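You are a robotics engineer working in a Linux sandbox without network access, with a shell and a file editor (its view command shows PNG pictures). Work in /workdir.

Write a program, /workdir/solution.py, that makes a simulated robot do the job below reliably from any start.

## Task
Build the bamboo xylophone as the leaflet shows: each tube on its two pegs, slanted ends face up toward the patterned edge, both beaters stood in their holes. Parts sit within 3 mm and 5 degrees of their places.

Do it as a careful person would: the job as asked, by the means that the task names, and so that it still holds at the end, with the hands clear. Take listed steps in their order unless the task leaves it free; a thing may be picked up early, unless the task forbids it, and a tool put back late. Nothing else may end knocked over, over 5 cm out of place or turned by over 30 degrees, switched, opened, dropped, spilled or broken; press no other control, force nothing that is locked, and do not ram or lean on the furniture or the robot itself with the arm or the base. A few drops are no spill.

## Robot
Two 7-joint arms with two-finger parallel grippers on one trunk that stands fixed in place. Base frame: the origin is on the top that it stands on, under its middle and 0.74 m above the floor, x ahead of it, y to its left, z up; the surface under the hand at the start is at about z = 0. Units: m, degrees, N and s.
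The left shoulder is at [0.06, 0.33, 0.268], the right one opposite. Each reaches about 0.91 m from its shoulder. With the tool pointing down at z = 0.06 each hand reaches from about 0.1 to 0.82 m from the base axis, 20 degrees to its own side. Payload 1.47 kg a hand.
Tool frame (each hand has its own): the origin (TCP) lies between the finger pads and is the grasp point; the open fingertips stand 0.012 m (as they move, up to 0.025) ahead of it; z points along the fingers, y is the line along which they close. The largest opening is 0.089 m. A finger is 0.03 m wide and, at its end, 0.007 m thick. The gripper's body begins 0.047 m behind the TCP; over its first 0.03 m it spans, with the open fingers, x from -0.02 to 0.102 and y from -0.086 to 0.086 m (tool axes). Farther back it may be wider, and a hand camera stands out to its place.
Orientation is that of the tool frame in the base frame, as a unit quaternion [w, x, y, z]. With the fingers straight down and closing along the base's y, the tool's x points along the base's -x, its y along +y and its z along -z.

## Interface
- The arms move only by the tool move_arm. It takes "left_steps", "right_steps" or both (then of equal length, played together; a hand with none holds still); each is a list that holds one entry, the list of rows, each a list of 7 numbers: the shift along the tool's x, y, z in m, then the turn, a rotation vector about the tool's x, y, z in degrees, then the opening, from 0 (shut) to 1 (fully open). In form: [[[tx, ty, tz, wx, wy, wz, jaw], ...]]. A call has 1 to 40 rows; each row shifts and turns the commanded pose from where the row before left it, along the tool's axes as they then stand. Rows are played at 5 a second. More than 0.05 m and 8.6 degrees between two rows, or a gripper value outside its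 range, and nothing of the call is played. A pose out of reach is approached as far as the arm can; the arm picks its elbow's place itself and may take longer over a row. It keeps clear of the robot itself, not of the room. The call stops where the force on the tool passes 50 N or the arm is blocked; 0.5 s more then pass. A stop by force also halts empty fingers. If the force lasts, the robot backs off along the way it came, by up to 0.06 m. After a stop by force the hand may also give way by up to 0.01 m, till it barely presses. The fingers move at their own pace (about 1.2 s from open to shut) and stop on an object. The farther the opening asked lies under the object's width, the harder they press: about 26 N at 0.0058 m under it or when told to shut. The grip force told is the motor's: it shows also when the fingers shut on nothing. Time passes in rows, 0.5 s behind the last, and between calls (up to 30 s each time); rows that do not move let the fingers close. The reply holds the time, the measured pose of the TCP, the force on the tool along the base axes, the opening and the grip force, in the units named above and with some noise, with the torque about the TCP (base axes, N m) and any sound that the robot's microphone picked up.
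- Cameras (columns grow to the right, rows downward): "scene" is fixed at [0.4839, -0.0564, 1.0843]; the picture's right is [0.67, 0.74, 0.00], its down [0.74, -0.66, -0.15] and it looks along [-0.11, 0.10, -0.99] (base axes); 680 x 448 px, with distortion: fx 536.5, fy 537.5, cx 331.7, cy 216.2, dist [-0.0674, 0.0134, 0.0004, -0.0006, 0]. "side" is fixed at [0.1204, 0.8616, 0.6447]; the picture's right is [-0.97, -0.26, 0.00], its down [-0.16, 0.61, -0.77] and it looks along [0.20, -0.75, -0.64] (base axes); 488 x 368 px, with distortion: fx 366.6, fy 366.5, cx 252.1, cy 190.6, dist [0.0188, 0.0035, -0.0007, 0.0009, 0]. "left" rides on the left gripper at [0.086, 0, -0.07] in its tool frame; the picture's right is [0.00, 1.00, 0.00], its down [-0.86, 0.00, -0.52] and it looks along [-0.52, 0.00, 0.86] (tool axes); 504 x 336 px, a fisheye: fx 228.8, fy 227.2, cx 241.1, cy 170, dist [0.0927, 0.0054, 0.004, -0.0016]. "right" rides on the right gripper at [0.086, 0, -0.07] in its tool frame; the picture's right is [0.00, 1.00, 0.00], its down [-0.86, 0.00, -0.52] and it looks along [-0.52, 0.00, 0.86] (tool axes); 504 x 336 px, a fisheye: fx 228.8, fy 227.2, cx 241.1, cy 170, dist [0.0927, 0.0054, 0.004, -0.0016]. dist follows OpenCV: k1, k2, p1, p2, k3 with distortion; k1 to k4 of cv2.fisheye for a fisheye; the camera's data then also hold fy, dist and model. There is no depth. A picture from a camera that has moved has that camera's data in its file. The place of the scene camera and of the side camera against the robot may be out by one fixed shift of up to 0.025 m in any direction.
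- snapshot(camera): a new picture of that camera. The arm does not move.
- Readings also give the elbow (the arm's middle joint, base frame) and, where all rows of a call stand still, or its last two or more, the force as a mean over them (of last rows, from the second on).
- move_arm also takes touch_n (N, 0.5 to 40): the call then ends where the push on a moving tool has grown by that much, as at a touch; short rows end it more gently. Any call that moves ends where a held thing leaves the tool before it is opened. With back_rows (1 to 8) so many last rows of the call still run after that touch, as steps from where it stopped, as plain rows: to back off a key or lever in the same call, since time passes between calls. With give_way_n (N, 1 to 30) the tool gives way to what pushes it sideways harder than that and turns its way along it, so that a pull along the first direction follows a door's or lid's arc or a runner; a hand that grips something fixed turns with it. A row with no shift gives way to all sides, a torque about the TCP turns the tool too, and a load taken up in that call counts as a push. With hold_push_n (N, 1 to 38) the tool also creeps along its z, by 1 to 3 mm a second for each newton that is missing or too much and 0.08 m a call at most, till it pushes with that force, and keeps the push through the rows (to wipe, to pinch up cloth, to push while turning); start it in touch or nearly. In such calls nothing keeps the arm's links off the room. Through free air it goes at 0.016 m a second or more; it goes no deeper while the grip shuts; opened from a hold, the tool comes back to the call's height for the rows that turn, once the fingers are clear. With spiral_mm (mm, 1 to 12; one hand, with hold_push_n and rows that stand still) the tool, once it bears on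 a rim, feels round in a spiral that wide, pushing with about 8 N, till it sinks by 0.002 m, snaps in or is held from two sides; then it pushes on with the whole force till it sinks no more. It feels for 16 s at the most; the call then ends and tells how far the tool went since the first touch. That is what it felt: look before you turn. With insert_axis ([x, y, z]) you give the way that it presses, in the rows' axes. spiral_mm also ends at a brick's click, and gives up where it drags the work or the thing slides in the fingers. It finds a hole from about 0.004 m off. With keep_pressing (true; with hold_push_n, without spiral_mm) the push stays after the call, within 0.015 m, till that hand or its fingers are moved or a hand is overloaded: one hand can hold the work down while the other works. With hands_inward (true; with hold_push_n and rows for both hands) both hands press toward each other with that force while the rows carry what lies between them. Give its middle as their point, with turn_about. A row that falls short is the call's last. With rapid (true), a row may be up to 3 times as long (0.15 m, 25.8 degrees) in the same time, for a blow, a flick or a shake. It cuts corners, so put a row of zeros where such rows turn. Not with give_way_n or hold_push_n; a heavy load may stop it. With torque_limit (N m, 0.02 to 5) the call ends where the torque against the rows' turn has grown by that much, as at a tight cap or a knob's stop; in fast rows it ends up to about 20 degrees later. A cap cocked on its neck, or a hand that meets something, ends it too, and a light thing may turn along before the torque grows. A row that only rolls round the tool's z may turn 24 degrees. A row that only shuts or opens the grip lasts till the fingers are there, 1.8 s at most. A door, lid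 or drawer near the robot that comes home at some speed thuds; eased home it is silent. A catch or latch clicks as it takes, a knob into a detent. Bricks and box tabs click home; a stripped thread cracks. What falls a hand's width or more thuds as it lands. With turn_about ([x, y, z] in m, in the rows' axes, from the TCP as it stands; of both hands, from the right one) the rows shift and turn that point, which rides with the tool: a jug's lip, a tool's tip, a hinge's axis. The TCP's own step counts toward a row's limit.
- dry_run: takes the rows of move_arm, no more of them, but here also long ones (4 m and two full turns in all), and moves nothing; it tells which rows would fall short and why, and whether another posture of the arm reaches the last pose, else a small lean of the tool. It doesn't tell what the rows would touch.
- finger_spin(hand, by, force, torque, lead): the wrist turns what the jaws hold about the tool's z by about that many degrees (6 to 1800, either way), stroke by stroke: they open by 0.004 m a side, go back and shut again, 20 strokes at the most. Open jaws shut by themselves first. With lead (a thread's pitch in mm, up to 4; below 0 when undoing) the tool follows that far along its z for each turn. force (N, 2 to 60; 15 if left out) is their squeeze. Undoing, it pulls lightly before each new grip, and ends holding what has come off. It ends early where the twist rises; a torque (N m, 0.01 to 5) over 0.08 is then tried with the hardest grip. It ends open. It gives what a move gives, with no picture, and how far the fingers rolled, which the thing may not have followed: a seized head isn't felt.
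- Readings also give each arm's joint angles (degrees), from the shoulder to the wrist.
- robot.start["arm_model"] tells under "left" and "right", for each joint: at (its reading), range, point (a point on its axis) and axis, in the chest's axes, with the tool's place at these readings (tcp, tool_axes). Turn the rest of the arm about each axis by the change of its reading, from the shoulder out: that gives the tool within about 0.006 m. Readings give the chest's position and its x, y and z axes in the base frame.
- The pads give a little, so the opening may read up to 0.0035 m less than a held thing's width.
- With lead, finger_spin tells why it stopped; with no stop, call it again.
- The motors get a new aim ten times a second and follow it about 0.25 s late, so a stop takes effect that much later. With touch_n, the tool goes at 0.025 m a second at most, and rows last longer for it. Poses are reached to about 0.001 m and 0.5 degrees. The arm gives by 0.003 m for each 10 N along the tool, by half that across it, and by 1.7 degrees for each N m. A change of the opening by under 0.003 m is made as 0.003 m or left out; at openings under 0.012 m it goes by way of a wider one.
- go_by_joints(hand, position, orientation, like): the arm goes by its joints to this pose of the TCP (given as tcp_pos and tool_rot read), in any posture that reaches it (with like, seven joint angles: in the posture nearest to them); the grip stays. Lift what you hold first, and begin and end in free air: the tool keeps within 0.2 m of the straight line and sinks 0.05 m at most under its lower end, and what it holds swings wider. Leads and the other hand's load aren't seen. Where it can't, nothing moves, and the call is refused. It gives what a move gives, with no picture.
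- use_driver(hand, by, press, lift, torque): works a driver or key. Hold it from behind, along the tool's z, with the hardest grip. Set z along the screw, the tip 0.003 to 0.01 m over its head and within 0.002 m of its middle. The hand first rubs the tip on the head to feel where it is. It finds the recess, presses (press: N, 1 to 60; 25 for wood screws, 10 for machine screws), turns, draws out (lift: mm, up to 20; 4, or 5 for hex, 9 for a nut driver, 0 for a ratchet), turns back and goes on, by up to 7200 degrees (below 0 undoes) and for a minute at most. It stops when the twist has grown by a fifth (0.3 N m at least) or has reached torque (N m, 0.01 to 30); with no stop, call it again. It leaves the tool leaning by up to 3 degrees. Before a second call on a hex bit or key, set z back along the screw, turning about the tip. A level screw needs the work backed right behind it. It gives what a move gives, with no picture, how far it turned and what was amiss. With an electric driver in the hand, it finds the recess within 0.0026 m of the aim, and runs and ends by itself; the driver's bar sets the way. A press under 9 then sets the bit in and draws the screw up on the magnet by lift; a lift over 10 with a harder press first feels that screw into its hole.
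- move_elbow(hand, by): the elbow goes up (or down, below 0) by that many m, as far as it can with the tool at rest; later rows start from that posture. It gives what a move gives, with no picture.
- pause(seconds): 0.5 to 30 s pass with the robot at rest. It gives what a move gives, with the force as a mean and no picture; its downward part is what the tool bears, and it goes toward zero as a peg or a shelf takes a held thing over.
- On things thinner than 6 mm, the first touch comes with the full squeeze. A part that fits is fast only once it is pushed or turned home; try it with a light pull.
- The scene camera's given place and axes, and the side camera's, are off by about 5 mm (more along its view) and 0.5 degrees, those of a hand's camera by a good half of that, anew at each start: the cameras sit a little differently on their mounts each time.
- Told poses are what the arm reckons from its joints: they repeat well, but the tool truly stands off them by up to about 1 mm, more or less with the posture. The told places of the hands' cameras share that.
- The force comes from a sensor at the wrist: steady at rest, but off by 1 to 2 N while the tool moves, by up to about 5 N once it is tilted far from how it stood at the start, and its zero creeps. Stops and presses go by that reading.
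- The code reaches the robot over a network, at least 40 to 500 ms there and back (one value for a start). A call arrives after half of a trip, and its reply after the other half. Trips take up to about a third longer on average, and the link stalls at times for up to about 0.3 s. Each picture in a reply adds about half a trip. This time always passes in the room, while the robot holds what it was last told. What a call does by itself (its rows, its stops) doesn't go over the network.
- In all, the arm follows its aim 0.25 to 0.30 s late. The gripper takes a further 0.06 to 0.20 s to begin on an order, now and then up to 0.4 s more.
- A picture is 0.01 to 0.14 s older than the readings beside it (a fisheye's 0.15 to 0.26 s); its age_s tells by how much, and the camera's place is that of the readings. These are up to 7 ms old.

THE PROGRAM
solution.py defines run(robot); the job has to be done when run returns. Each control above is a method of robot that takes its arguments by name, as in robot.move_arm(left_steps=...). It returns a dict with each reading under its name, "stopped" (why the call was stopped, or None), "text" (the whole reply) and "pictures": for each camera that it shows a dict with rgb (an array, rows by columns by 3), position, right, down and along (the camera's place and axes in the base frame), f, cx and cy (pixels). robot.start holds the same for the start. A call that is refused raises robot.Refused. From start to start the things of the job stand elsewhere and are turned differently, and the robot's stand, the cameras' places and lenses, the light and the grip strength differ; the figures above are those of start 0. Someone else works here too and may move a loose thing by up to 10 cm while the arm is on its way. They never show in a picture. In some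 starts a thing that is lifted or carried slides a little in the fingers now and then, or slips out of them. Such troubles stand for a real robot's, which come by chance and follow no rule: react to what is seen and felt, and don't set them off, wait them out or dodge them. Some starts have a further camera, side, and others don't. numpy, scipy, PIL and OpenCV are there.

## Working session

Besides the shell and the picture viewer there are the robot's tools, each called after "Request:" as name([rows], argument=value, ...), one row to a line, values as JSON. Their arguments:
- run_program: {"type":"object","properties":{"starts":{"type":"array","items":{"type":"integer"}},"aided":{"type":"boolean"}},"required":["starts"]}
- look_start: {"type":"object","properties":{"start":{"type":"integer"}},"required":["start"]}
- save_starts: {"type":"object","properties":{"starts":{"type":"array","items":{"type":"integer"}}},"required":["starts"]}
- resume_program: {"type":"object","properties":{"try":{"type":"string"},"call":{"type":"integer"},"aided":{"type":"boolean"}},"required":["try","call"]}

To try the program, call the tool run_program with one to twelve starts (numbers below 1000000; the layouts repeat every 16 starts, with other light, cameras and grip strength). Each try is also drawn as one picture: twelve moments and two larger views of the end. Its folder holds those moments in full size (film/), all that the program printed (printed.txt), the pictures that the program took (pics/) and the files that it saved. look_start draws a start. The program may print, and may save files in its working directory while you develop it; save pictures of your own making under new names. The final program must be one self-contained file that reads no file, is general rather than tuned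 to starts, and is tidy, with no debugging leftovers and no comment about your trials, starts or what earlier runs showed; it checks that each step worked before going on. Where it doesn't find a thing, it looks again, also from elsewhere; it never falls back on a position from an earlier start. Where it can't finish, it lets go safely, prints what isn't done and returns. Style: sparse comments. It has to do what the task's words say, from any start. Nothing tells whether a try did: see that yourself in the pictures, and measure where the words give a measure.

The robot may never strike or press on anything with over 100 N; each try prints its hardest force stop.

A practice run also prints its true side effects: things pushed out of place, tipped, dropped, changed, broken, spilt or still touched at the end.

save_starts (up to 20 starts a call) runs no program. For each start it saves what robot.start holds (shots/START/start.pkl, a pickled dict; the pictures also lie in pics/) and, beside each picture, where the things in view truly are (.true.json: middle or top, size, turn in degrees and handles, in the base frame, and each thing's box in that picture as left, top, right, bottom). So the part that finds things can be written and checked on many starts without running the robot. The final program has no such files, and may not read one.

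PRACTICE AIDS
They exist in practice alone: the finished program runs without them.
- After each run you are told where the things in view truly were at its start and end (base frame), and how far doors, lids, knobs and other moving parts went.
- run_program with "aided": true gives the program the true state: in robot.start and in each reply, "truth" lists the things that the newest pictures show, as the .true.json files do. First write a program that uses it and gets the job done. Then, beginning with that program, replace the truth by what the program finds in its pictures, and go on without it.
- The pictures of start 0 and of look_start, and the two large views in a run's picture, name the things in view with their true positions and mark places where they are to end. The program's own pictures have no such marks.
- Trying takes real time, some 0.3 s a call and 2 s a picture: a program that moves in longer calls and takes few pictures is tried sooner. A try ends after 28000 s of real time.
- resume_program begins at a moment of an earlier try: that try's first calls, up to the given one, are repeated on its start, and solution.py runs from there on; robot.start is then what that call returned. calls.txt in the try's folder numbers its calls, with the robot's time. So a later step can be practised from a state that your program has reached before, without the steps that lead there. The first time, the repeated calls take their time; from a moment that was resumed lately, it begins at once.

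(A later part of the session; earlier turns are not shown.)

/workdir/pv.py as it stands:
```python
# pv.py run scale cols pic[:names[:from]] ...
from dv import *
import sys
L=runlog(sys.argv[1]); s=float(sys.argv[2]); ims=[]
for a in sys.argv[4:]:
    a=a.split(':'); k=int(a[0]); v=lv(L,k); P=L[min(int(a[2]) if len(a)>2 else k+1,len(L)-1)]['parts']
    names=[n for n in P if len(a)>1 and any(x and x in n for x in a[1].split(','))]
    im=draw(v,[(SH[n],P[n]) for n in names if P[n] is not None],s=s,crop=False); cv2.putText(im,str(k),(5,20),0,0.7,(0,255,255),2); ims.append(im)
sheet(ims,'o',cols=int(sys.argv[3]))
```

```bash
cd /workdir && cat runs/008_start1/dev.txt | cut -c1-170 | head -330
```

```text
   [pic 0 t=11]   [pic 1 t=14]   [pic 2 t=16]   [pic 3 t=19]   [pic 4 t=28]   [pic 5 t=31]   [pic 6 t=34]   [pic 7 t=37]   leaflet 0.82 [ 552.29 -329.9     0.     90.12  
   leaflet 0.74 [560.53 421.3    0.   -91.57   0.     0.  ]
   leaflet 0.41 [669.44 416.85   0.    89.03   0.     0.  ]
   leaflet 0.41 [561.4  318.15   0.   -89.8    0.     0.  ]
   leaflet 0.41 [ 550.68 -248.41    0.     90.42    0.      0.  ]
   leaflet 0.39 [562.21 534.3    0.   -90.97   0.     0.  ]
   leaflet 0.39 [648.13 447.3    0.   -89.43   0.     0.  ]
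   leaflet 0.39 [ 499.83 -373.99    0.     89.4     0.      0.  ]
   leaflet 0.37 [ 551.94 -418.4     0.     90.42    0.      0.  ]
   leaflet 0.37 [553.69 215.8    0.   -92.5    0.     0.  ]
   leaflet 0.34 [546.41 -81.83   0.    90.02   0.     0.  ]
   leaflet 0.33 [ 438.84 -390.78    0.    -89.51    0.      0.  ]
   board [ 291.84   69.32   -1.98 -167.47   -0.28   -0.16] [0.72 0.8  0.  ]
   trestle 1 [ 381.16 -250.3    -2.97  -91.23    0.19    0.34] [0.72 0.37 0.  ]
   trestle 2 [ 332.47 -250.93   -3.3   -91.25    0.18    0.04] [0.69 0.35 0.  ]
   beater 1 [ 383.66 -127.1    -0.76  -91.15   -0.31   -0.6 ] [0.43 0.67 0.07]
   beater 2 [ 335.61 -126.59   -0.99  -91.15   -0.4    -0.77] [0.41 0.69 0.  ]
   [pic 8 t=50]   [pic 9 t=53]   [pic 10 t=60]   [pic 11 t=64]   groups [ 0.13 -0.4  -0.51 -0.04  0.08 -0.    0.29 -0.31  0.01 -0.09  0.02 -0.02] 0.10450183141749236
   mount left [-2.2  -0.82 -0.12  0.22  0.   -0.03] [ 293.98   71.01    0.05 -167.78    0.01   -0.02] 0.9853448275862069
   [pic 12 t=74]   [pic 13 t=78]   [pic 14 t=85]   [pic 15 t=89]   groups [ 0.75 -0.33 -0.24 -0.11  0.05  0.01  0.32  0.02  0.49 -0.15  0.04 -0.03] 0.11637323467537501
   mount right [-0.01 -2.21 -5.35  0.15  0.15  0.06] [ 293.45   71.57   -0.03 -167.53    0.03   -0.01] 0.9910714285714286
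   trestle 1 [ 381.75 -249.94   -0.62  -91.38    0.01    0.3 ] [0.77 0.52 0.  ]
   trestle 2 [ 333.78 -248.28   -0.58  -91.33   -0.12    0.4 ] [0.69 0.55 0.  ]
   beater 1 [ 385.56 -127.76   -1.24  -91.47   -0.4    -0.41] [0.45 0.98 0.19]
   beater 2 [ 337.02 -127.1    -1.41  -91.47   -0.61   -0.76] [0.34 0.96 0.2 ]
   pink tube 0.73 [224.1  576.21  11.44 161.32  -0.11  -1.13] [0.86 0.33 0.52]
   purple tube 0.85 [ 202.36 -207.63    8.89   61.96   -0.44   -2.38] [0.9  0.6  0.95]
   blue tube 0.83 [256.27 286.17  10.92 174.33   0.06  -1.86] [0.93 0.67 0.75]
   teal tube 0.79 [290.05 482.55  11.25 179.07  -0.01  -0.46] [0.87 0.4  0.6 ]
   green tube 0.95 [  74.2  -149.39    8.25   40.69   -0.5    -2.31] [0.94 0.25 0.95]
   yellow tube 0.97 [ 291.66  222.43    9.91 -174.63    0.02   -0.85] [0.97 0.74 0.83]
   orange tube 0.76 [272.56 403.16  11.33 170.71   0.34   0.02] [0.9  0.55 0.73]
   red tube 0.76 [294.27 335.73  11.16 174.92   0.02  -2.37] [0.92 0.63 0.76]
== trestle 1 88.6 69.5
   options 14 28
   plan True right [ -0.     0.    91.28 180.     0.   180.  ] 0.56 [ 12.85 -28.08   0.88 120.13   0.34  87.66 -75.  ] [ 16.26   3.54  40.23 133.4   -3.25  43.84  39.65] 
   [pic 16 t=118]   recheck trestle 1 [-0.45 -0.38  1.28 -0.03 -0.06 -0.  ] [0.79 0.65 0.  ]
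   [pic 17 t=120]   recheck trestle 1 [-0.38 -0.3   0.36  0.05 -0.07 -0.05] [0.7  0.68 0.  ]
   at pick [-0.34  0.1   0.59  0.09 -0.03 -0.07] [0.3 0.1 0. ]
   gripped 0.0112 [0.2 0.1 0.3] [-0.14  0.2  -0.31  0.09 -0.03 -0.07]
   [pic 18 t=126]   held [ 0.36 -0.07 -0.83  0.07 -0.09  0.01] [0.76 0.65 0.  ] 0.0112
   [pic 19 t=133]   held [-0.21  0.11  0.42  0.09  0.03 -0.  ] [0.69 0.64 0.  ] 0.0112
   recheck board [ 0.27  0.67  0.15 -0.07  0.06  0.03] [0.92 0.94 0.  ]
   recheck board [-0.   -0.    0.02 -0.    0.01  0.01] [0.92 0.94 0.  ]
   align [ -2.62 -15.38  10.01   0.22   0.24  -0.06]
   [pic 20 t=135]   held [ 0.02  0.05 -0.23  0.03 -0.08  0.28] [0.69 0.62 0.  ] 0.0112
   recheck board [ 0.14 -0.24  0.21  0.01  0.07  0.04] [0.95 0.91 0.  ]
   recheck board [ 0.01 -0.01  0.02 -0.    0.01  0.02] [0.95 0.91 0.  ]
   align [-0.53  0.65 -0.39  0.24  0.17  0.2 ]
   [pic 21 t=137]   held [ 0.01  0.01  0.01 -0.    0.    0.06] [0.71 0.64 0.  ] 0.0112
   recheck board [0.07 0.02 0.25 0.   0.06 0.06] [0.95 0.91 0.  ]
   recheck board [ 0.01 -0.01  0.03 -0.    0.01  0.02] [0.95 0.91 0.  ]
   align [-0.57  0.71 -0.35  0.25  0.18  0.24]
   [pic 22 t=139]   held [-0.04  0.02  0.02  0.03 -0.01 -0.09] [0.7  0.62 0.  ] 0.0112
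   recheck board [-0.03 -0.    0.27 -0.    0.05  0.05] [0.95 0.91 0.  ]
   recheck board [ 0.   -0.01  0.03 -0.    0.01  0.02] [0.95 0.91 0.  ]
   align [-0.54  0.59 -0.33  0.28  0.17  0.17]
   off [ 0.73 -0.05 -2.64 -0.28 -0.19 -0.22] stopped in row 13 (right hand): the force on the tool changed by as much as was asked; the commanded pose now lies on the row
   down 1.0 [ 0.35 -0.39 15.7  -0.   -0.36 -0.06] [ 0.2 -0.2  0.4] stopped in row 13 (right hand): the force on the tool changed by as much as was 
   [pic 23 t=148]   recheck board [ 0.03 -0.21  0.55  0.12 -0.02  0.01] [0.85 0.72 0.  ]
   recheck board [ 0.09 -0.07 -0.1  -0.1   0.02  0.  ] [0.91 0.91 0.  ]
   recheck trestle 1 [-0.15  0.19  0.27  0.41 -0.03  0.79] [0.84 0.62 0.  ]
   recheck trestle 1 [-0.26  0.01  0.42  0.04 -0.54  0.03] [0.82 0.65 0.  ]
== trestle 2 147.5 69.5
   options 16 16
   plan True right [ -0.     0.    91.28 180.     0.   180.  ] 0.78 [ 16.38 -36.93   0.36 126.08  -0.03  90.5  -72.  ] [ 21.05  17.11  43.94 120.14 -15.84  48.47  68.66] 
   off [-1.82  1.37 -0.4   0.47  0.26  0.19] None
   [pic 24 t=157]   recheck trestle 2 [ 0.18 -0.35  1.14  0.01 -0.06 -0.34] [0.75 0.66 0.  ]
   [pic 25 t=159]   recheck trestle 2 [-0.07 -0.09  0.51  0.09 -0.03  0.16] [0.74 0.7  0.  ]
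   at pick [ 0.35 -0.14  0.24  0.06  0.21  0.07] [ 0.2 -0.2  0.4]
   gripped 0.0112 [ 0.3 -0.1  0.5] [ 0.35 -0.04  0.24  0.06  0.21  0.07]
   [pic 26 t=166]   held [-0.29 -0.15 -0.09  0.05 -0.42 -0.17] [0.75 0.54 0.  ] 0.0112
   [pic 27 t=173]   held [0.04 0.21 0.37 0.24 0.57 0.35] [0.7  0.58 0.  ] 0.0112
   recheck board [-0.26 -0.01  0.29 -0.19 -0.07 -0.02] [0.79 0.67 0.  ]
   recheck board [ 0.16  0.23 -0.08  0.21  0.01 -0.02] [0.94 0.61 0.  ]
   recheck trestle 1 [-0.33 -0.04  0.4   0.05 -0.03 -0.04] [0.79 0.65 0.  ]
   align [-2.48 14.89 10.22  0.25  0.79  0.32]
   [pic 28 t=175]   held [-0.05 -0.09  0.19 -0.09 -0.03 -0.27] [0.7  0.62 0.  ] 0.0112
   recheck board [-0.34 -0.2   0.65  0.02 -0.05 -0.02] [0.83 0.68 0.  ]
   recheck board [-0.08 -0.01 -0.11 -0.05  0.01 -0.01] [0.93 0.   0.  ]
   recheck trestle 1 [-0.26 -0.02  0.44  0.1  -0.02 -0.13] [0.79 0.68 0.  ]
   align [ 0.54 -0.89 -0.63  0.19 -0.15 -0.35]
   [pic 29 t=177]   held [-0.    0.05 -0.11  0.06  0.02  0.09] [0.67 0.6  0.  ] 0.0112
   recheck board [-0.    0.03  0.62  0.04 -0.05 -0.  ] [0.82 0.67 0.  ]
   recheck board [-0.04 -0.02 -0.09 -0.04  0.01 -0.01] [0.93 0.   0.  ]
   recheck trestle 1 [-0.23  0.02  0.43  0.14 -0.03 -0.18] [0.79 0.68 0.  ]
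   align [ 0.54 -0.72 -0.72  0.25 -0.13 -0.28]
   [pic 30 t=179]   held [-0.   -0.03  0.09 -0.04  0.03 -0.09] [0.68 0.62 0.  ] 0.0112
   recheck board [-0.24  0.23  0.68 -0.   -0.03  0.  ] [0.81 0.67 0.  ]
   recheck board [-0.04  0.01 -0.11 -0.01  0.01 -0.01] [0.93 0.   0.  ]
   recheck trestle 1 [-0.16  0.05  0.42  0.12 -0.03 -0.19] [0.78 0.67 0.  ]
   align [ 0.63 -0.85  0.23  0.22 -0.12 -0.37]
   off [-0.2  -0.54 -3.25 -0.11 -0.14  0.14] stopped in row 13 (right hand): the force on the tool changed by as much as was asked; the commanded pose now lies on the row
   down 1.0 [ 0.26 -0.18 16.2   0.11 -0.01 -0.23] [ 0.2 -0.4  0.2] stopped in row 13 (right hand): the force on the tool changed by as much as was 
   [pic 31 t=187]   recheck board [ 0.29 -0.14  1.06  0.14 -0.05  0.14] [0.78 0.67 0.  ]
   recheck board [-0.21  0.08 -0.2  -0.02 -0.01 -0.01] [0.94 0.   0.  ]
   recheck trestle 1 [ 0.13  0.08  0.16  0.03 -0.06 -0.35] [0.8  0.67 0.  ]
   recheck trestle 2 [ 0.53 -0.02  0.29  0.19 -0.04  0.52] [0.78 0.65 0.  ]
   recheck trestle 2 [-0.11  0.    0.33  0.02 -0.17  0.05] [0.76 0.67 0.  ]
== pink tube 187.2 69.5
   options 20 16
   plan True left [  0.   -0.   19.3  -0.    0.  180. ] 0.57 [-56.44 -34.47   0.14 124.46  -0.02  90.04 105.  ] [ -9.69  -3.38  44.95 138.64   4.78  44.55 134.59] height 
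   [pic 32 t=201]   recheck pink tube [ 0.9   0.5  -1.49  0.14 -0.58  1.25] [0.91 0.91 0.93]
   [pic 33 t=202]   recheck pink tube [-0.18 -0.36 -0.23  0.01 -0.04  0.09] [0.9  0.91 0.93]
   at pick [-0.9   0.13 -0.1  -0.11 -0.12 -0.13] [ 0.2 -0.2  0.1]
   gripped 0.018 [ 0.1 -0.2  0.2] [-0.9   0.13 -0.   -0.22 -0.12 -0.13]
   [pic 34 t=209]   held [-0.14  0.05  0.04 -0.05  0.37  0.14] [0.9  0.91 0.93] 0.018
   [pic 35 t=216]   held [ 0.27  0.05  0.25  0.03 -0.27  0.07] [0.9  0.91 0.93] 0.018
   recheck board [-0.08  0.01 -0.27 -0.31 -0.01  0.06] [0.76 0.76 0.  ]
   recheck board [ 0.04  0.07 -0.07  0.03  0.04 -0.01] [0.9  0.86 0.  ]
   recheck trestle 1 [ 0.2   0.14  0.09  0.08 -0.01 -0.12] [0.83 0.76 0.  ]
   recheck trestle 2 [ 0.42 -0.1   0.34 -0.01 -0.02 -0.16] [0.65 0.54 0.  ]
   align [ 0.95 -1.02 11.48  0.5   0.22  0.04]
   [pic 36 t=218]   held [-0.05 -0.02 -0.04  0.    0.09 -0.09] [0.87 0.91 0.91] 0.018
   recheck board [ 0.23 -0.05 -0.02 -0.08 -0.11  0.09] [0.79 0.77 0.  ]
   recheck board [ 0.06  0.   -0.03 -0.03  0.03 -0.  ] [0.85 0.91 0.  ]
   recheck trestle 1 [ 0.09  0.15  0.1   0.11 -0.01 -0.13] [0.86 0.73 0.  ]
   recheck trestle 2 [ 0.28 -0.15  0.28  0.09 -0.02 -0.21] [0.64 0.6  0.  ]
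   align [-0.51 -0.93 -0.03  0.11  0.26  0.  ]
   [pic 37 t=220]   held [-0.04 -0.   -0.05  0.02  0.02 -0.  ] [0.87 0.91 0.93] 0.018
   recheck board [-0.11 -0.08 -0.02  0.01 -0.05  0.06] [0.78 0.78 0.  ]
   recheck board [ 0.01  0.1  -0.05  0.01  0.02 -0.  ] [0.85 0.91 0.  ]
   recheck trestle 1 [ 0.07  0.08  0.09  0.1  -0.02 -0.14] [0.85 0.74 0.  ]
   recheck trestle 2 [ 0.2  -0.25  0.39  0.16 -0.02 -0.19] [0.64 0.57 0.  ]
   align [-0.62 -0.83 -0.28  0.21  0.3   0.04]
   [pic 38 t=222]   held [ 0.05 -0.01  0.06  0.01 -0.03 -0.01] [0.9  0.91 0.93] 0.018
   recheck board [ 0.06 -0.08  0.02  0.01 -0.04 -0.  ] [0.79 0.78 0.  ]
   recheck board [-0.    0.06 -0.03  0.01  0.01  0.  ] [0.87 0.91 0.  ]
   recheck trestle 1 [ 0.03  0.    0.07  0.08 -0.02 -0.12] [0.86 0.76 0.  ]
   recheck trestle 2 [ 0.22 -0.29  0.35  0.15 -0.02 -0.27] [0.64 0.57 0.  ]
   align [-0.6  -0.89 -0.24  0.16  0.34  0.03]
   off [-0.55  2.14 -3.12  0.   -0.28 -0.22] None
   down 1.4 [ 0.06  1.06 24.01  0.16  0.05 -0.25] [0.5 0.1 3.9] None
   off [ 0.07 -0.7   2.99  0.    0.18  0.14] None
   [pic 39 t=232]   recheck board [-0.5  -0.06  0.24 -0.43  0.01 -0.11] [0.78 0.57 0.87]
   recheck board [ 0.5  -0.06 -0.25  0.45  0.02  0.02] [0.93 0.91 0.  ]
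   recheck trestle 1 [-0.08  0.09  0.01 -0.3  -0.03  0.03] [0.78 0.69 0.  ]
   recheck trestle 2 [-0.11  0.18  0.14 -0.2  -0.01  0.12] [0.74 0.56 0.  ]
   recheck pink tube [-0.65 -0.94  0.79 -0.05 -0.78 -0.14] [0.91 0.83 0.93]
== purple tube 192.3 231.9
   options 25 25
   plan True left [  0.   -0.   19.3  -0.    0.  180. ] 0.06 [ 76.39  18.21  -1.43  70.15   0.14  91.97 137.  ] [ 58.19  -6.21 -19.95 140.91  -0.45  46.49 140.92] height 
   [pic 40 t=242]   recheck purple tube [-0.56  0.72  0.22 -0.2  -0.12  1.97] [0.9  0.91 0.93]
   [pic 41 t=244]   recheck purple tube [ 0.23 -0.24  0.23  0.02  0.06  0.3 ] [0.9  0.91 0.93]
   at pick [ 0.62  0.01 -0.49 -0.22 -0.19  0.08] [ 0.2 -0.3  0. ]
   gripped 0.018 [ 0.  -0.2  0.1] [ 0.54  0.06 -0.4  -0.22 -0.19  0.08]
   [pic 42 t=251]   held [0.04 0.12 0.54 0.13 0.12 0.34] [0.91 0.91 0.93] 0.018
   [pic 43 t=257]   held [ 0.22  0.04  0.25 -0.08 -0.17  0.21] [0.91 0.91 0.89] 0.018
   recheck board [-0.15  0.2   0.12  0.06  0.   -0.02] [0.78 0.74 0.91]
   recheck board [ 0.09 -0.   -0.23 -0.05  0.05  0.01] [0.88 0.88 0.  ]
   recheck trestle 1 [-0.23  0.18  0.2  -0.25 -0.04 -0.02] [0.84 0.68 0.  ]
   recheck trestle 2 [-0.18  0.14  0.31 -0.07 -0.03 -0.17] [0.65 0.56 0.  ]
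   align [ 0.63  0.42 10.22  0.04 -0.07  0.43]
   [pic 44 t=259]   held [-0.03 -0.01 -0.03  0.01  0.01 -0.09] [0.91 0.91 0.89] 0.018
   recheck board [ 0.05 -0.13 -0.04 -0.01  0.05 -0.11] [0.8  0.79 0.91]
   recheck board [ 0.08  0.08 -0.14  0.02  0.03 -0.  ] [0.9  0.83 0.  ]
   recheck trestle 1 [-0.18  0.26  0.13 -0.25 -0.02 -0.02] [0.82 0.73 0.  ]
   recheck trestle 2 [-0.28  0.09  0.43 -0.07 -0.03 -0.2 ] [0.68 0.61 0.  ]
   align [-0.15 -0.4  -0.41  0.17  0.25 -0.09]
   off [-0.45  0.74 -3.3  -0.04 -0.21  0.06] stopped in row 19 (left hand): the force on the tool changed by as much as was asked; the commanded pose now lies on the row'
   down 1.7 [-0.15  0.26 23.5  -0.   -0.07  0.09] [-0.2 -0.2  0.5] stopped in row 19 (left hand): the force on the tool changed by as much as was a
   [pic 45 t=268]   recheck board [-0.18 -0.11  0.19 -0.07 -0.06  0.03] [0.82 0.74 0.72]
   recheck board [ 0.17  0.09 -0.27  0.06  0.04  0.  ] [0.9  0.81 0.  ]
   recheck trestle 1 [-0.25  0.17  0.2  -0.28 -0.05 -0.01] [0.84 0.75 0.  ]
   recheck trestle 2 [-0.25  0.26  0.3  -0.24 -0.03 -0.15] [0.76 0.56 0.  ]
   recheck purple tube [-0.63 -0.61  0.79  0.27 -0.74 -0.  ] [0.91 0.83 0.93]
== blue tube 192.3 267.9
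   options 30 30
   plan True right [ -0.    0.   19.3 180.    0.  180. ] 0.57 [72.48 18.76 -0.17 69.43 -0.01 91.79 78.  ] [ 71.69  12.16 -16.79 118.07   6.11  51.86 129.13] height 0.14
   [pic 46 t=284]   recheck blue tube [-0.19 -0.12 -0.22  0.15  0.01  2.29] [0.91 0.91 0.27]
   [pic 47 t=286]   recheck blue tube [ 0.02 -0.2  -0.26  0.09 -0.14 -0.41] [0.91 0.91 0.59]
   at pick [-0.22 -0.3  -1.06 -0.16  0.3  -0.1 ] [ 0.3 -0.4  0.2]
   gripped 0.018 [ 0.1 -0.1  0.6] [-0.21 -0.21 -1.16 -0.16 -0.28 -0.02]
   [pic 48 t=293]   held [ 0.47 -0.01 -0.43  0.46  0.13 -0.4 ] [0.93 0.91 0.76] 0.018
   [pic 49 t=300]   held [-0.41  0.01 -1.63 -0.06 -0.54  0.64] [0.88 0.91 0.7 ] 0.018
   recheck board [ 0.09 -0.13  0.98  0.26 -0.06 -0.05] [0.85 0.71 0.59]
   recheck board [-0.02 -0.37 -0.2   0.07  0.02 -0.03] [0.94 0.   0.  ]
   recheck trestle 1 [-0.12  0.49  0.22 -0.35 -0.05  0.09] [0.78 0.61 0.  ]
   recheck trestle 2 [ 0.02  0.04  0.04 -0.23 -0.03 -0.21] [0.82 0.71 0.  ]
   align [-0.33 -0.14  8.94 -0.39 -0.43  0.54]
   [pic 50 t=302]   held [ 0.08 -0.01 -0.13 -0.01 -0.    0.17] [0.9  0.91 0.75] 0.018
   recheck board [ 0.28  0.09  0.86 -0.   -0.12 -0.06] [0.86 0.69 0.69]
   recheck board [ 0.04 -0.17 -0.14  0.    0.02 -0.03] [0.94 0.   0.  ]
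   recheck trestle 1 [-0.14  0.54  0.24 -0.32 -0.04  0.11] [0.78 0.61 0.  ]
   recheck trestle 2 [-0.01  0.12  0.14 -0.21 -0.04 -0.15] [0.82 0.66 0.  ]
   align [ 0.65  0.14  1.16  0.1  -0.14  0.27]
   [pic 51 t=304]   held [-0.04 -0.01  0.05 -0.01  0.03 -0.15] [0.9  0.91 0.75] 0.018
   recheck board [-0.02  0.22  0.87 -0.03 -0.15 -0.01] [0.87 0.7  0.69]
   recheck board [ 0.03 -0.19 -0.14  0.05  0.01 -0.02] [0.94 0.   0.  ]
   recheck trestle 1 [-0.15  0.64  0.39 -0.34 -0.03  0.1 ] [0.79 0.61 0.  ]
   recheck trestle 2 [ 0.03  0.13  0.16 -0.23 -0.03 -0.22] [0.8  0.66 0.  ]
   align [ 0.59  0.04  1.02  0.03  0.12 -0.28]
   off [-0.35 -0.45 -3.69 -0.11  0.05  0.03] stopped in row 20 (right hand): the force on the tool changed by as much as was asked; the commanded pose now lies on the row
   down 0.6 [-0.02 -0.4  26.   -0.   -0.09 -0.07] [ 0.2 -0.6  1. ] stopped in row 20 (right hand): the force on the tool changed by as much as was 
   [pic 52 t=314]   recheck board [ 0.1  -0.02  1.01  0.03 -0.23  0.01] [0.85 0.65 0.44]
   recheck board [ 0.07 -0.11 -0.12 -0.07  0.   -0.03] [0.94 0.   0.  ]
   recheck trestle 1 [-0.07  0.55  0.23 -0.23 -0.04  0.11] [0.77 0.59 0.  ]
   recheck trestle 2 [ 0.15  0.    0.04 -0.08 -0.05 -0.32] [0.79 0.63 0.  ]
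   recheck blue tube [ 0.36 -0.17  0.06  0.13  0.57 -0.37] [0.91 0.62 0.45]
== teal tube 313.5 274.1
   options 10 10
   plan True left [ -0.    0.   19.3 180.    0.  180. ] 0.83 [-32.58 -38.3   -0.61 126.82  -0.39  91.49 -34.  ] [ 18.14 -16.86  27.3  146.91  10.9   49.07 -40.11] height 
   [pic 53 t=327]   recheck teal tube [-0.83 -0.29 -0.9  -0.03  0.25  0.82] [0.91 0.91 0.36]
   [pic 54 t=329]   recheck teal tube [ 0.15  0.22 -0.57 -0.03  0.15  0.22] [0.92 0.91 0.59]
   at pick [ 0.5   0.11  0.09 -0.07 -0.17 -0.11] [ 0.1 -0.4 -0.1]
   gripped 0.018 [ 0.1 -0.1  0. ] [ 0.4   0.11  0.19 -0.07 -0.17 -0.11]
   [pic 55 t=336]   held [ 0.83 -0.1  -0.14 -0.13 -0.57 -0.09] [0.9  0.91 0.79] 0.018
   [pic 56 t=342]   held [-0.02 -0.19  0.04 -0.11 -0.03 -0.85] [0.9  0.91 0.5 ] 0.018
   recheck board [-1.49  0.74  0.49 -0.36 -0.06  0.18] [0.86 0.74 0.62]
   recheck board [-0.04 -0.04 -0.16  0.02  0.01 -0.02] [0.9 0.  0. ]
   recheck trestle 1 [ 0.02  0.47  0.2  -0.27 -0.03 -0.01] [0.78 0.61 0.  ]
   recheck trestle 2 [ 0.25 -0.04  0.14 -0.14 -0.02 -0.3 ] [0.77 0.63 0.  ]
   align [ 0.4   1.   10.09  0.07  0.01 -0.87]
   [pic 57 t=345]   held [-0.18  0.11  0.13  0.12  0.23  0.47] [0.88 0.91 0.79] 0.018
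   recheck board [ 0.48 -0.2   0.31  0.11 -0.1   0.19] [0.84 0.76 0.61]
   recheck board [-0.01 -0.16 -0.18  0.07  0.01 -0.03] [0.9 0.  0. ]
   recheck trestle 1 [ 0.08  0.54  0.31 -0.34 -0.05 -0.02] [0.77 0.61 0.  ]
   recheck trestle 2 [ 0.22 -0.03  0.19 -0.17 -0.03 -0.33] [0.75 0.63 0.  ]
   align [-0.45 -0.47  0.26  0.22  0.24  0.45]
   [pic 58 t=347]   held [-0.06  0.    0.05  0.02  0.04 -0.04] [0.84 0.91 0.79] 0.018
   recheck board [-0.36  0.21  0.1  -0.03 -0.09  0.22] [0.86 0.78 0.57]
   recheck board [ 0.06 -0.06 -0.15  0.03 -0.   -0.03] [0.9 0.  0. ]
   recheck trestle 1 [ 0.02  0.48  0.32 -0.32 -0.04 -0.  ] [0.77 0.61 0.  ]
   recheck trestle 2 [ 0.28 -0.26  0.18 -0.16 -0.02 -0.51] [0.77 0.63 0.  ]
   align [ 0.07  0.32  0.3   0.2  -0.13  0.13]
   off [ 0.83 -0.32 -2.96 -0.22 -0.14 -0.16] stopped in row 19 (left hand): the force on the tool changed by as much as was asked; the commanded pose now lies on the row'
   down 0.9 [ 0.8  -0.43 25.    0.    0.   -0.  ] [ 0.  -0.4  0.5] stopped in row 19 (left hand): the force on the tool changed by as much as was a
   [pic 59 t=355]   recheck board [ 0.3  -0.17  0.1  -0.01 -0.13  0.26] [0.86 0.74 0.69]
   recheck board [-0.13 -0.17 -0.07 -0.11 -0.   -0.03] [0.76 0.   0.  ]
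   recheck trestle 1 [ 0.06  0.53  0.21 -0.29 -0.04 -0.13] [0.8  0.56 0.  ]
   recheck trestle 2 [ 0.63  0.03  0.21 -0.13 -0.03 -0.26] [0.74 0.58 0.  ]
   recheck teal tube [-0.58  0.21  0.37  0.27 -0.12  0.24] [0.94 0.44 0.73]
== green tube 320.8 355.1
   options 30 28
   plan True left [ -0.    0.   19.3 180.    0.  180. ] 0.1 [102.27   1.21 -13.96  92.17  -0.09  86.96 -51.  ] [ 80.41 -21.37 -31.33 148.38 -11.04  51.52 -19.45] height 0
   off [-1.65  1.19 -0.1   0.16  0.09  0.07] None
   [pic 60 t=365]   recheck green tube [ 0.49 -0.09  0.54 -0.02  0.05  2.12] [0.95 0.91 0.73]
   [pic 61 t=367]   recheck green tube [0.01 0.24 0.26 0.01 0.02 0.1 ] [0.94 0.91 0.83]
   at pick [-0.11  0.22  0.46 -0.04 -0.    0.16] [ 0.3 -0.1  0. ]
   gripped 0.018 [ 0.2 -0.3  0.1] [-0.12  0.22  0.16 -0.04 -0.    0.16]
   [pic 62 t=373]   held [-0.34 -0.27  0.09 -0.07  0.11 -0.8 ] [0.92 0.91 0.84] 0.018
   [pic 63 t=380]   held [-0.   -0.05  0.99 -0.12 -0.15  0.35] [0.87 0.91 0.83] 0.018
   recheck board [-0.01  0.22 -0.14  0.04 -0.27  0.19] [0.82 0.82 0.67]
   recheck board [-0.02 -0.13 -0.08  0.   -0.   -0.02] [0.81 0.   0.  ]
   recheck trestle 1 [ 0.18  0.5   0.2  -0.25 -0.02 -0.15] [0.74 0.63 0.  ]
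   recheck trestle 2 [ 0.63  0.06  0.17 -0.22 -0.02 -0.58] [0.7  0.74 0.  ]
   align [-0.18 -0.09 11.6  -0.07 -0.21  0.07]
   [pic 64 t=382]   held [-0.03  0.02  0.05  0.01  0.01  0.09] [0.85 0.91 0.56] 0.018
   recheck board [-0.02  0.05  0.1  -0.03 -0.26  0.2 ] [0.86 0.8  0.72]
   recheck board [-0.03 -0.16 -0.1   0.01 -0.01 -0.02] [0.87 0.   0.  ]
   recheck trestle 1 [ 0.22  0.67  0.11 -0.33 -0.02 -0.23] [0.77 0.63 0.  ]
   recheck trestle 2 [ 0.62  0.08  0.17 -0.11 -0.02 -0.53] [0.64 0.68 0.  ]
   align [-0.43 -0.11  0.18 -0.02 -0.2   0.17]
   off [ 0.97 -0.27 -3.08  0.07 -0.21 -0.07] stopped in row 19 (left hand): the force on the tool changed by as much as was asked; the commanded pose now lies on the row'
   down 0.8 [ 0.46 -0.52 25.    0.    0.   -0.  ] [-0.1  0.   0.5] stopped in row 19 (left hand): the force on the tool changed by as much as was a
   [pic 65 t=390]   recheck board [-0.33 -0.05 -0.07  0.01 -0.25  0.25] [0.79 0.8  0.8 ]
   recheck board [ 0.01  0.06 -0.09  0.11  0.   -0.01] [0.9 0.  0. ]
   recheck trestle 1 [ 0.38  0.28  0.13 -0.19 -0.01 -0.06] [0.78 0.59 0.  ]
   recheck trestle 2 [ 0.4  -0.15  0.13 -0.24 -0.01 -0.72] [0.66 0.62 0.  ]
   recheck green tube [-0.54  0.04  0.7  -0.17 -0.31 -1.06] [0.93 0.81 0.73]
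== yellow tube 320.8 389.8
   options 20 20
   plan True right [ -0.    0.   19.3 180.    0.  180. ] 0.71 [66.8  18.77  0.61 69.43 -0.21 91.8  62.  ] [ 73.99  -0.55 -10.44 129.21   0.8   52.22 140.68] height 0.16
   [pic 66 t=405]   recheck yellow tube [ 0.13  0.15  0.18  0.19 -0.35  1.25] [0.95 0.91 0.73]
   [pic 67 t=407]   recheck yellow tube [-0.01 -0.01  0.01  0.   -0.12 -0.39] [0.94 0.91 0.82]
   at pick [-0.18 -0.32 -0.1  -0.05  0.1   0.02] [-0.1 -0.5  0.3]
   gripped 0.018 [ 0.  -0.3  0.3] [-0.17 -0.42 -0.3  -0.05  0.1   0.02]
   [pic 68 t=414]   held [-0.07  0.   -0.23  0.24  0.09  0.46] [0.81 0.91 0.84] 0.018
   [pic 69 t=420]   held [-0.11 -0.09  0.12 -0.04  0.1  -0.25] [0.88 0.91 0.84] 0.018
   recheck board [ 0.41 -0.32  0.69  0.11 -0.33  0.09] [0.75 0.75 0.9 ]
   recheck board [ 0.03  0.04 -0.11 -0.   -0.01 -0.01] [0.88 0.   0.  ]
   recheck trestle 1 [ 0.47  0.25  0.04 -0.28 -0.   -0.1 ] [0.67 0.53 0.  ]
   recheck trestle 2 [ 0.44 -0.13  0.1  -0.05 -0.01 -0.25] [0.59 0.55 0.  ]
   align [ 0.15 -0.81  9.68  0.06  0.35 -0.23]
   [pic 70 t=422]   held [ 0.02  0.07 -0.03  0.07 -0.02  0.08] [0.9  0.91 0.84] 0.018
   recheck board [-0.31 -0.14  0.75 -0.   -0.28 -0.05] [0.74 0.77 0.8 ]
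   recheck board [-0.06  0.35 -0.13 -0.01  0.    0.  ] [0.88 0.   0.  ]
   recheck trestle 1 [ 0.45  0.16  0.09 -0.39  0.   -0.19] [0.7  0.53 0.  ]
   recheck trestle 2 [ 0.36 -0.34  0.12  0.01 -0.   -0.16] [0.53 0.56 0.  ]
   align [-0.11 -0.24 -0.06  0.21  0.1   0.21]
   off [-0.13 -0.55 -2.61 -0.23 -0.26 -0.11] None
   down 0.6 [-0.5  -0.08 24.9  -0.16 -0.25 -0.05] [-0.5 -0.6  2.8] None
   off [0.35 0.97 2.   0.   0.29 0.38] None
   [pic 71 t=432]   recheck board [ 0.38 -0.53  0.68  0.3  -0.55 -0.04] [0.81 0.81 0.72]
   recheck board [-0.08  0.34 -0.11 -0.07  0.01  0.01] [0.89 0.   0.  ]
   recheck trestle 1 [ 0.91 -0.11  0.03 -0.15  0.02 -0.05] [0.66 0.42 0.  ]
   recheck trestle 2 [ 0.61 -0.29  0.15 -0.17 -0.01 -0.22] [0.61 0.64 0.  ]
   recheck yellow tube [ 0.66 -0.01  0.4   0.2  -0.16 -0.7 ] [0.94 0.7  0.73]
== orange tube 431.8 396.0
   options 8 8
   plan True left [ -6.55   0.    22.32 180.    15.   180.  ] 2.02 [-15.89 -35.33   2.49 123.38  -4.47 105.38 -24.  ] [ 24.04 -15.06  35.85 137.48   4.51  69.31 -21.92] h
   [pic 72 t=446]   recheck orange tube [-1.57 -0.29 -0.56  0.11  0.06  0.43] [0.94 0.91 0.63]
   [pic 73 t=447]   recheck orange tube [ 0.22 -0.04 -0.51 -0.   -0.14 -0.5 ] [0.94 0.91 0.63]
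   at pick [ 0.15 -0.1  -0.12  0.07  0.1  -0.01] [ 0.5 -0.3 -0.3]
   gripped 0.018 [ 0.4 -0.4 -0.1] [ 0.15 -0.1  -0.12  0.07  0.1  -0.01]
   [pic 74 t=454]   held [ 0.97  0.01 -0.79 -0.15 -0.44  0.75] [0.9  0.91 0.78] 0.018
   [pic 75 t=460]   held [-0.2  -0.15  0.12 -0.02  0.12 -0.58] [0.88 0.91 0.71] 0.018
   recheck board [-1.12 -0.09  0.16 -0.16 -0.45 -0.01] [0.85 0.79 0.84]
   recheck board [ 0.33  0.48 -0.08 -0.06  0.02  0.02] [0.88 0.   0.  ]
   recheck trestle 1 [ 0.62 -0.34  0.1  -0.07  0.   -0.17] [0.59 0.36 0.  ]
   recheck trestle 2 [-0.03 -0.16  0.03 -0.04 -0.    0.07] [0.5 0.  0. ]
   align [-0.53  0.1  10.22  0.61 -0.04 -0.58]
   [pic 76 t=462]   held [-0.03  0.04  0.02  0.02  0.02  0.16] [0.92 0.91 0.71] 0.018
   recheck board [-0.53 -0.32  0.13  0.05 -0.43  0.05] [0.81 0.82 0.75]
   recheck board [ 0.13  0.35 -0.09 -0.12  0.01  0.02] [0.86 0.   0.  ]
   recheck trestle 1 [ 0.68  0.58  0.   -0.18  0.    0.15] [0.67 0.36 0.  ]
   recheck trestle 2 [ 0.04  0.19 -0.04  0.02  0.   -0.03] [0.43 0.   0.  ]
   align [0.01 0.12 0.15 0.12 0.1  0.24]
   off [-0.08 -0.7  -2.84 -0.09 -0.02 -0.09] stopped in row 19 (left hand): the force on the tool changed by as much as was asked; the commanded pose now lies on the row'
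   down 0.8 [ 6.54 -0.73 24.13 -0.   -0.16  0.02] [ 0.2 -0.1  0.5] stopped in row 19 (left hand): the force on the tool changed by as much as was a
   [pic 77 t=471]   recheck board [-0.37 -0.44 -0.3   0.09 -0.45  0.05] [0.85 0.77 0.92]
   recheck board [ 0.18  0.54 -0.04 -0.11  0.02  0.03] [0.79 0.   0.  ]
   recheck trestle 1 [ 0.8   0.21  0.05 -0.19  0.01 -0.03] [0.76 0.36 0.  ]
   recheck trestle 2 [-0.   -0.08  0.    0.09  0.01 -0.16] [0.73 0.   0.  ]
   recheck orange tube [-0.04 -0.22  0.5   0.19  0.05 -0.39] [0.95 0.62 0.79]
== red tube 438.9 471.1
   options 30 30
   plan True right [  0.   -0.   19.3  -0.    0.  180. ] 0.82 [  69.45   18.78    1.57   69.42   -0.52   91.81 -104.  ] [ 77.44  -7.45  -8.49 133.74   1.47  55.25 -33.77]
   dry run: right hand would fall short: row 2, 3, 4 (row 2: the arm would meet the other arm; short by 0.188 m and 0.0 degrees; another posture of the arm reaches the la
   plan True right [ -0.    0.   19.3 180.    0.  180. ] 0.82 [69.45 18.78  1.57 69.42 -0.52 91.81 76.  ] [ 77.44  -7.45  -8.49 133.74   1.47  55.25 146.23] height 0.18
   [pic 78 t=491]   recheck red tube [-0.24 -0.4  -0.55  0.34 -0.15  2.59] [0.95 0.91 0.87]
   [pic 79 t=493]   recheck red tube [-0.02 -0.01 -0.28 -0.05 -0.18 -0.19] [0.95 0.91 0.8 ]
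   at pick [-0.   -0.48 -0.05 -0.2   0.19 -0.01] [ 0.  -0.1  0.4]
   gripped 0.018 [-0.2 -0.5  2.1] [ 0.15 -0.89 -1.45 -0.2   0.18  0.11]
   [pic 80 t=501]   held [-0.01  0.   -1.08  0.33  0.    0.48] [0.94 0.91 0.83] 0.018
   [pic 81 t=507]   held [-0.01 -0.09 -1.41  0.07 -0.09 -0.65] [0.96 0.91 0.83] 0.018
   recheck board [ 0.71 -1.05  0.31  0.3  -0.56 -0.09] [0.89 0.84 0.83]
   recheck board [ 0.25  0.31 -0.05  0.01  0.01  0.01] [0.84 0.   0.  ]
   recheck trestle 1 [-0.01 -0.26  0.01 -0.05 -0.    0.09] [0.18 0.   0.  ]
   recheck trestle 2 [-0.01 -0.05  0.01 -0.02 -0.    0.04] [0.43 0.   0.  ]
```

```bash
cd /workdir && ls runs/008_start1 runs/008_start1/film; cat runs/008_start1/printed.txt | cut -c1-400 | head -60; tail -30 runs/008_start1/dev.txt | cut -c1-200; tail -50 runs/008_start5/dev.txt | cut -c1-250
```

```text
runs/008_start1:
calls.txt
dev.txt
film
film.png
log.pkl
moves.pkl
pics
printed.txt
solution.py

runs/008_start1/film:
00_0s.png
01_26s.png
02_61s.png
03_80s.png
04_122s.png
05_156s.png
06_194s.png
07_241s.png
08_301s.png
09_361s.png
10_446s.png
11_533s.png
Traceback (most recent call last):
<run_path>.Setback: the beater 1 is not where it was
cpu 35 pics 87
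   align [ 0.64  0.44 -0.42  0.09  0.23 -0.08]
   [pic 84 t=513]   held [-0.   -0.    0.01 -0.   -0.01 -0.04] [0.96 0.91 0.83] 0.018
   recheck board [-0.42 -0.38  0.4  -0.02 -0.53 -0.08] [0.89 0.83 0.87]
   recheck board [ 0.26  0.43 -0.05  0.06  0.01  0.01] [0.84 0.   0.  ]
   recheck trestle 1 [-0.03 -0.53  0.03 -0.11 -0.    0.2 ] [0.27 0.   0.  ]
   recheck trestle 2 [-0.01 -0.03  0.01  0.02  0.   -0.03] [0.25 0.   0.  ]
   align [ 0.72  0.44 -0.42  0.04  0.22 -0.13]
   down 0.2 [-0.13 -0.53 25.   -0.09 -0.32  0.03] [-0.3 -0.6  2.6] None
   [pic 85 t=522]   recheck board [-0.37 -0.47  0.97  0.05 -0.5  -0.04] [0.84 0.73 0.86]
   recheck board [ 0.02  0.2  -0.09 -0.05 -0.   -0.  ] [0.86 0.   0.  ]
   recheck trestle 1 [-0.01 -0.27  0.01 -0.05 -0.    0.09] [0.44 0.   0.  ]
   recheck trestle 2 [-0.03 -0.12  0.01  0.03  0.   -0.04] [0.78 0.   0.  ]
   recheck red tube [ 0.11  0.58 -0.08  0.13 -0.03 -0.19] [0.94 0.8  0.83]
== beater 1 522.1 476.9
   options 60 512
   plan True right [ -0.    0.  131.2 135.    0.  180. ] 0.01 [ 30.08 -17.12   1.54 111.01   0.34  86.68 -12.  ] [ 39.1   18.35   9.9  105.19  -3.28  57.13  -7.36] height 0.21
   [pic 86 t=533]   recheck beater 1 [-1.3  -1.79 -0.3  -0.    0.07 -0.15] [0.27 0.89 0.  ]
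Traceback (most recent call last):
  File "solution.py", line 1321, in run
    _run(robot)
    ~~~~^^^^^^^
  File "solution.py", line 1295, in run
    job.advance(part)
    ~~~~~~~~~~~^^^^^^
  File "solution.py", line 1281, in advance
    if self.pick(part, arm, grasp, way, top):
       ~~~~~~~~~^^^^^^^^^^^^^^^^^^^^^^^^^^^^
  File "solution.py", line 1203, in pick
    raise Setback(f'the {part.name} is not where it was')
<run_path>.Setback: the beater 1 is not where it was
   options 68 256
   plan True left [  0.   -0.  131.2  -0.    0.  180. ] 0.06 [ 58.95  19.76  -0.07  67.82   0.67  93.23 -52.  ] [ 40.97  28.45  -9.28  89.88   4.71  61.72 -66.22] height 0.26
   [pic 98 t=851]   recheck beater 2 [-1.58 -0.79 -0.27  0.    0.08  0.72] [0.48 0.85 0.  ]
   [pic 99 t=854]   recheck beater 2 [-0.49  0.15 -0.38  0.    0.07  0.34] [0.52 0.85 0.  ]
   at pick [-0.46 -0.44 -0.14  0.02 -0.08 -0.14] [0.1 0.  0. ]
   gripped 0.0159 [0.  0.  0.1] [-0.43 -0.35 -0.54  0.02 -0.08 -0.14]
   [pic 100 t=864]   held [-0.82  0.02 -1.07  0.   -1.81 -0.18] [0.73 0.5  0.44] 0.0159
   [pic 101 t=871]   held [-0.82 -0.01 -1.21  0.    1.9   0.  ] [0.87 0.67 0.67] 0.0159
   recheck board [-0.33  0.47  2.29  0.2   0.53 -0.17] [0.76 0.58 0.69]
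   recheck board [ 0.44 -0.57 -0.18  0.08 -0.03  0.02] [0.78 0.4  0.  ]
   recheck trestle 1 [-0.02  0.09  0.01 -0.08 -0.    0.58] [0.58 0.   0.  ]
   recheck trestle 2 [-0.34  0.12 -0.05 -0.27 -0.01 -0.23] [0.41 0.   0.  ]
   align [-4.13  0.94  7.87 -0.35  1.83 -0.01]
   [pic 102 t=875]   held [-1.01  0.04 -0.99 -0.   -0.24 -0.02] [0.85 0.81 0.67] 0.0159
   recheck board [-0.5   0.65  2.08  0.    0.48 -0.15] [0.72 0.64 0.68]
   recheck board [ 0.32 -0.55 -0.15  0.1   0.    0.01] [0.69 0.25 0.  ]
   recheck trestle 1 [ 0.05  0.15 -0.   -0.38 -0.    0.3 ] [0.5 0.  0. ]
   recheck trestle 2 [ 0.26  0.06 -0.02 -0.47 -0.01  0.09] [0.42 0.   0.  ]
   align [-1.36  0.23 -0.99  0.12  0.05 -0.16]
   [pic 103 t=879]   held [-0.79 -0.12 -0.79 -0.   -0.25  0.24] [0.87 0.8  0.67] 0.0159
   recheck board [-0.09  0.63  2.1  -0.15  0.47 -0.2 ] [0.72 0.61 0.7 ]
   recheck board [ 0.34 -0.58 -0.13  0.08 -0.02  0.01] [0.8 0.  0. ]
   recheck trestle 1 [ 0.24  0.21  0.02  0.04 -0.01  0.77] [0.56 0.   0.  ]
   recheck trestle 2 [-0.23  0.37 -0.06 -0.23 -0.   -0.52] [0.53 0.   0.  ]
   align [-0.8   0.78 -0.76  0.19 -0.25  0.12]
   [pic 104 t=882]   held [-0.64  0.09 -0.6   0.   -0.13 -0.22] [0.85 0.8  0.67] 0.0159
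   recheck board [-0.23  0.73  2.16 -0.07  0.56 -0.2 ] [0.76 0.58 0.72]
   recheck board [ 0.48 -0.61 -0.05  0.11 -0.01  0.  ] [0.83 0.5  0.  ]
   recheck trestle 1 [ 0.22  0.04  0.03  0.01 -0.    0.95] [0.47 0.   0.  ]
   recheck trestle 2 [-0.19  0.29 -0.03 -0.17 -0.    0.19] [0.45 0.   0.  ]
   align [-0.05  0.55 -0.82  0.15 -0.39 -0.21]
   off [ 0.1  -0.93 -6.84 -0.19  0.16  0.19] stopped in row 13 (left hand): the force on the tool changed by as much as was asked; the commanded pose now lies on the row's line, as far along as the tool got
   down 4.7 [ 0.56 -0.26 13.5  -0.   -0.09  0.08] [ 0.2 -0.2  0.6] stopped in row 13 (left hand): the force on the tool changed by as much as was a
   [pic 105 t=888]   spiral -0.1 [ 2.68 -2.37 18.3  -0.65 -0.1   0.24] [-1.1  0.7  8.8] None ht_wrist_force: [0.1, -0.3, 0.6]
right_mean force: [0.1, -0.25, 0.45]
right_moment: [0.03, 0.03, 0.02]
right_gripper_width: 0.0227
right_finger_force: 0.0
right_joint angles: [-70.3, 10.2, -5.6, 67.3, 1.1, 102.4, -0.7]
right_elbow: [0.0902, -0.4289, 0.5472]
left joints allow a turn about the tool's z of: [120.0, -260.0]
the left tool went since the first touch: [0.0007, -0.0024, -0.0047]
chest position: [-0.0, -0.0001, 0.268]
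chest axes: [[1.0, 0.0, 0.0002], [0.0, 1.0, 0.0], [-0.0002, 0.0, 1.0]]
   off [-0.21  1.96  5.78  0.81 -0.05 -0.41] None
   [pic 106 t=912]   recheck board [-0.42  0.34  1.98 -0.13  0.61 -0.22] [0.78 0.52 0.6 ]
   recheck board [ 0.17 -0.24 -0.16  0.02 -0.02  0.02] [0.82 0.5  0.  ]
   recheck trestle 1 [-0.03 -0.23  0.03 -0.15 -0.    0.45] [0.66 0.   0.  ]
   recheck trestle 2 [-0.02 -0.21  0.01 -0.1  -0.    0.18] [0.43 0.   0.  ]
   recheck beater 2 [ 0.28  1.02 -0.35 -0.   -0.03  2.21] [0.61 0.07 0.  ]
```

View /workdir/start0/pics/000_scene.png

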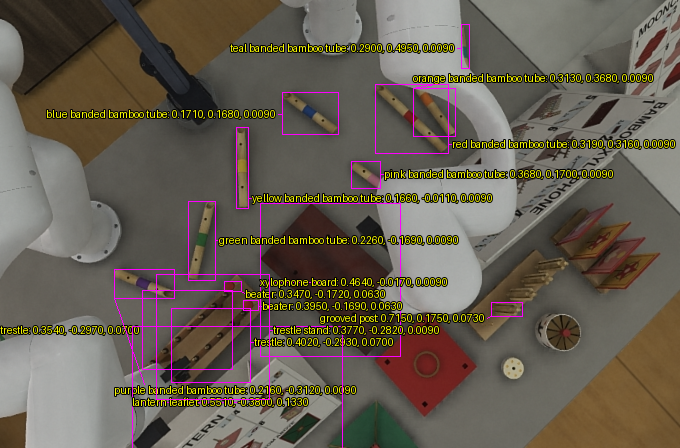

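```bash
cd /workdir && python3 pv.py 008_start5 2 2 99:beater 100:beater 101:beater,board 104:beater,board
```

```text
(no output)
```

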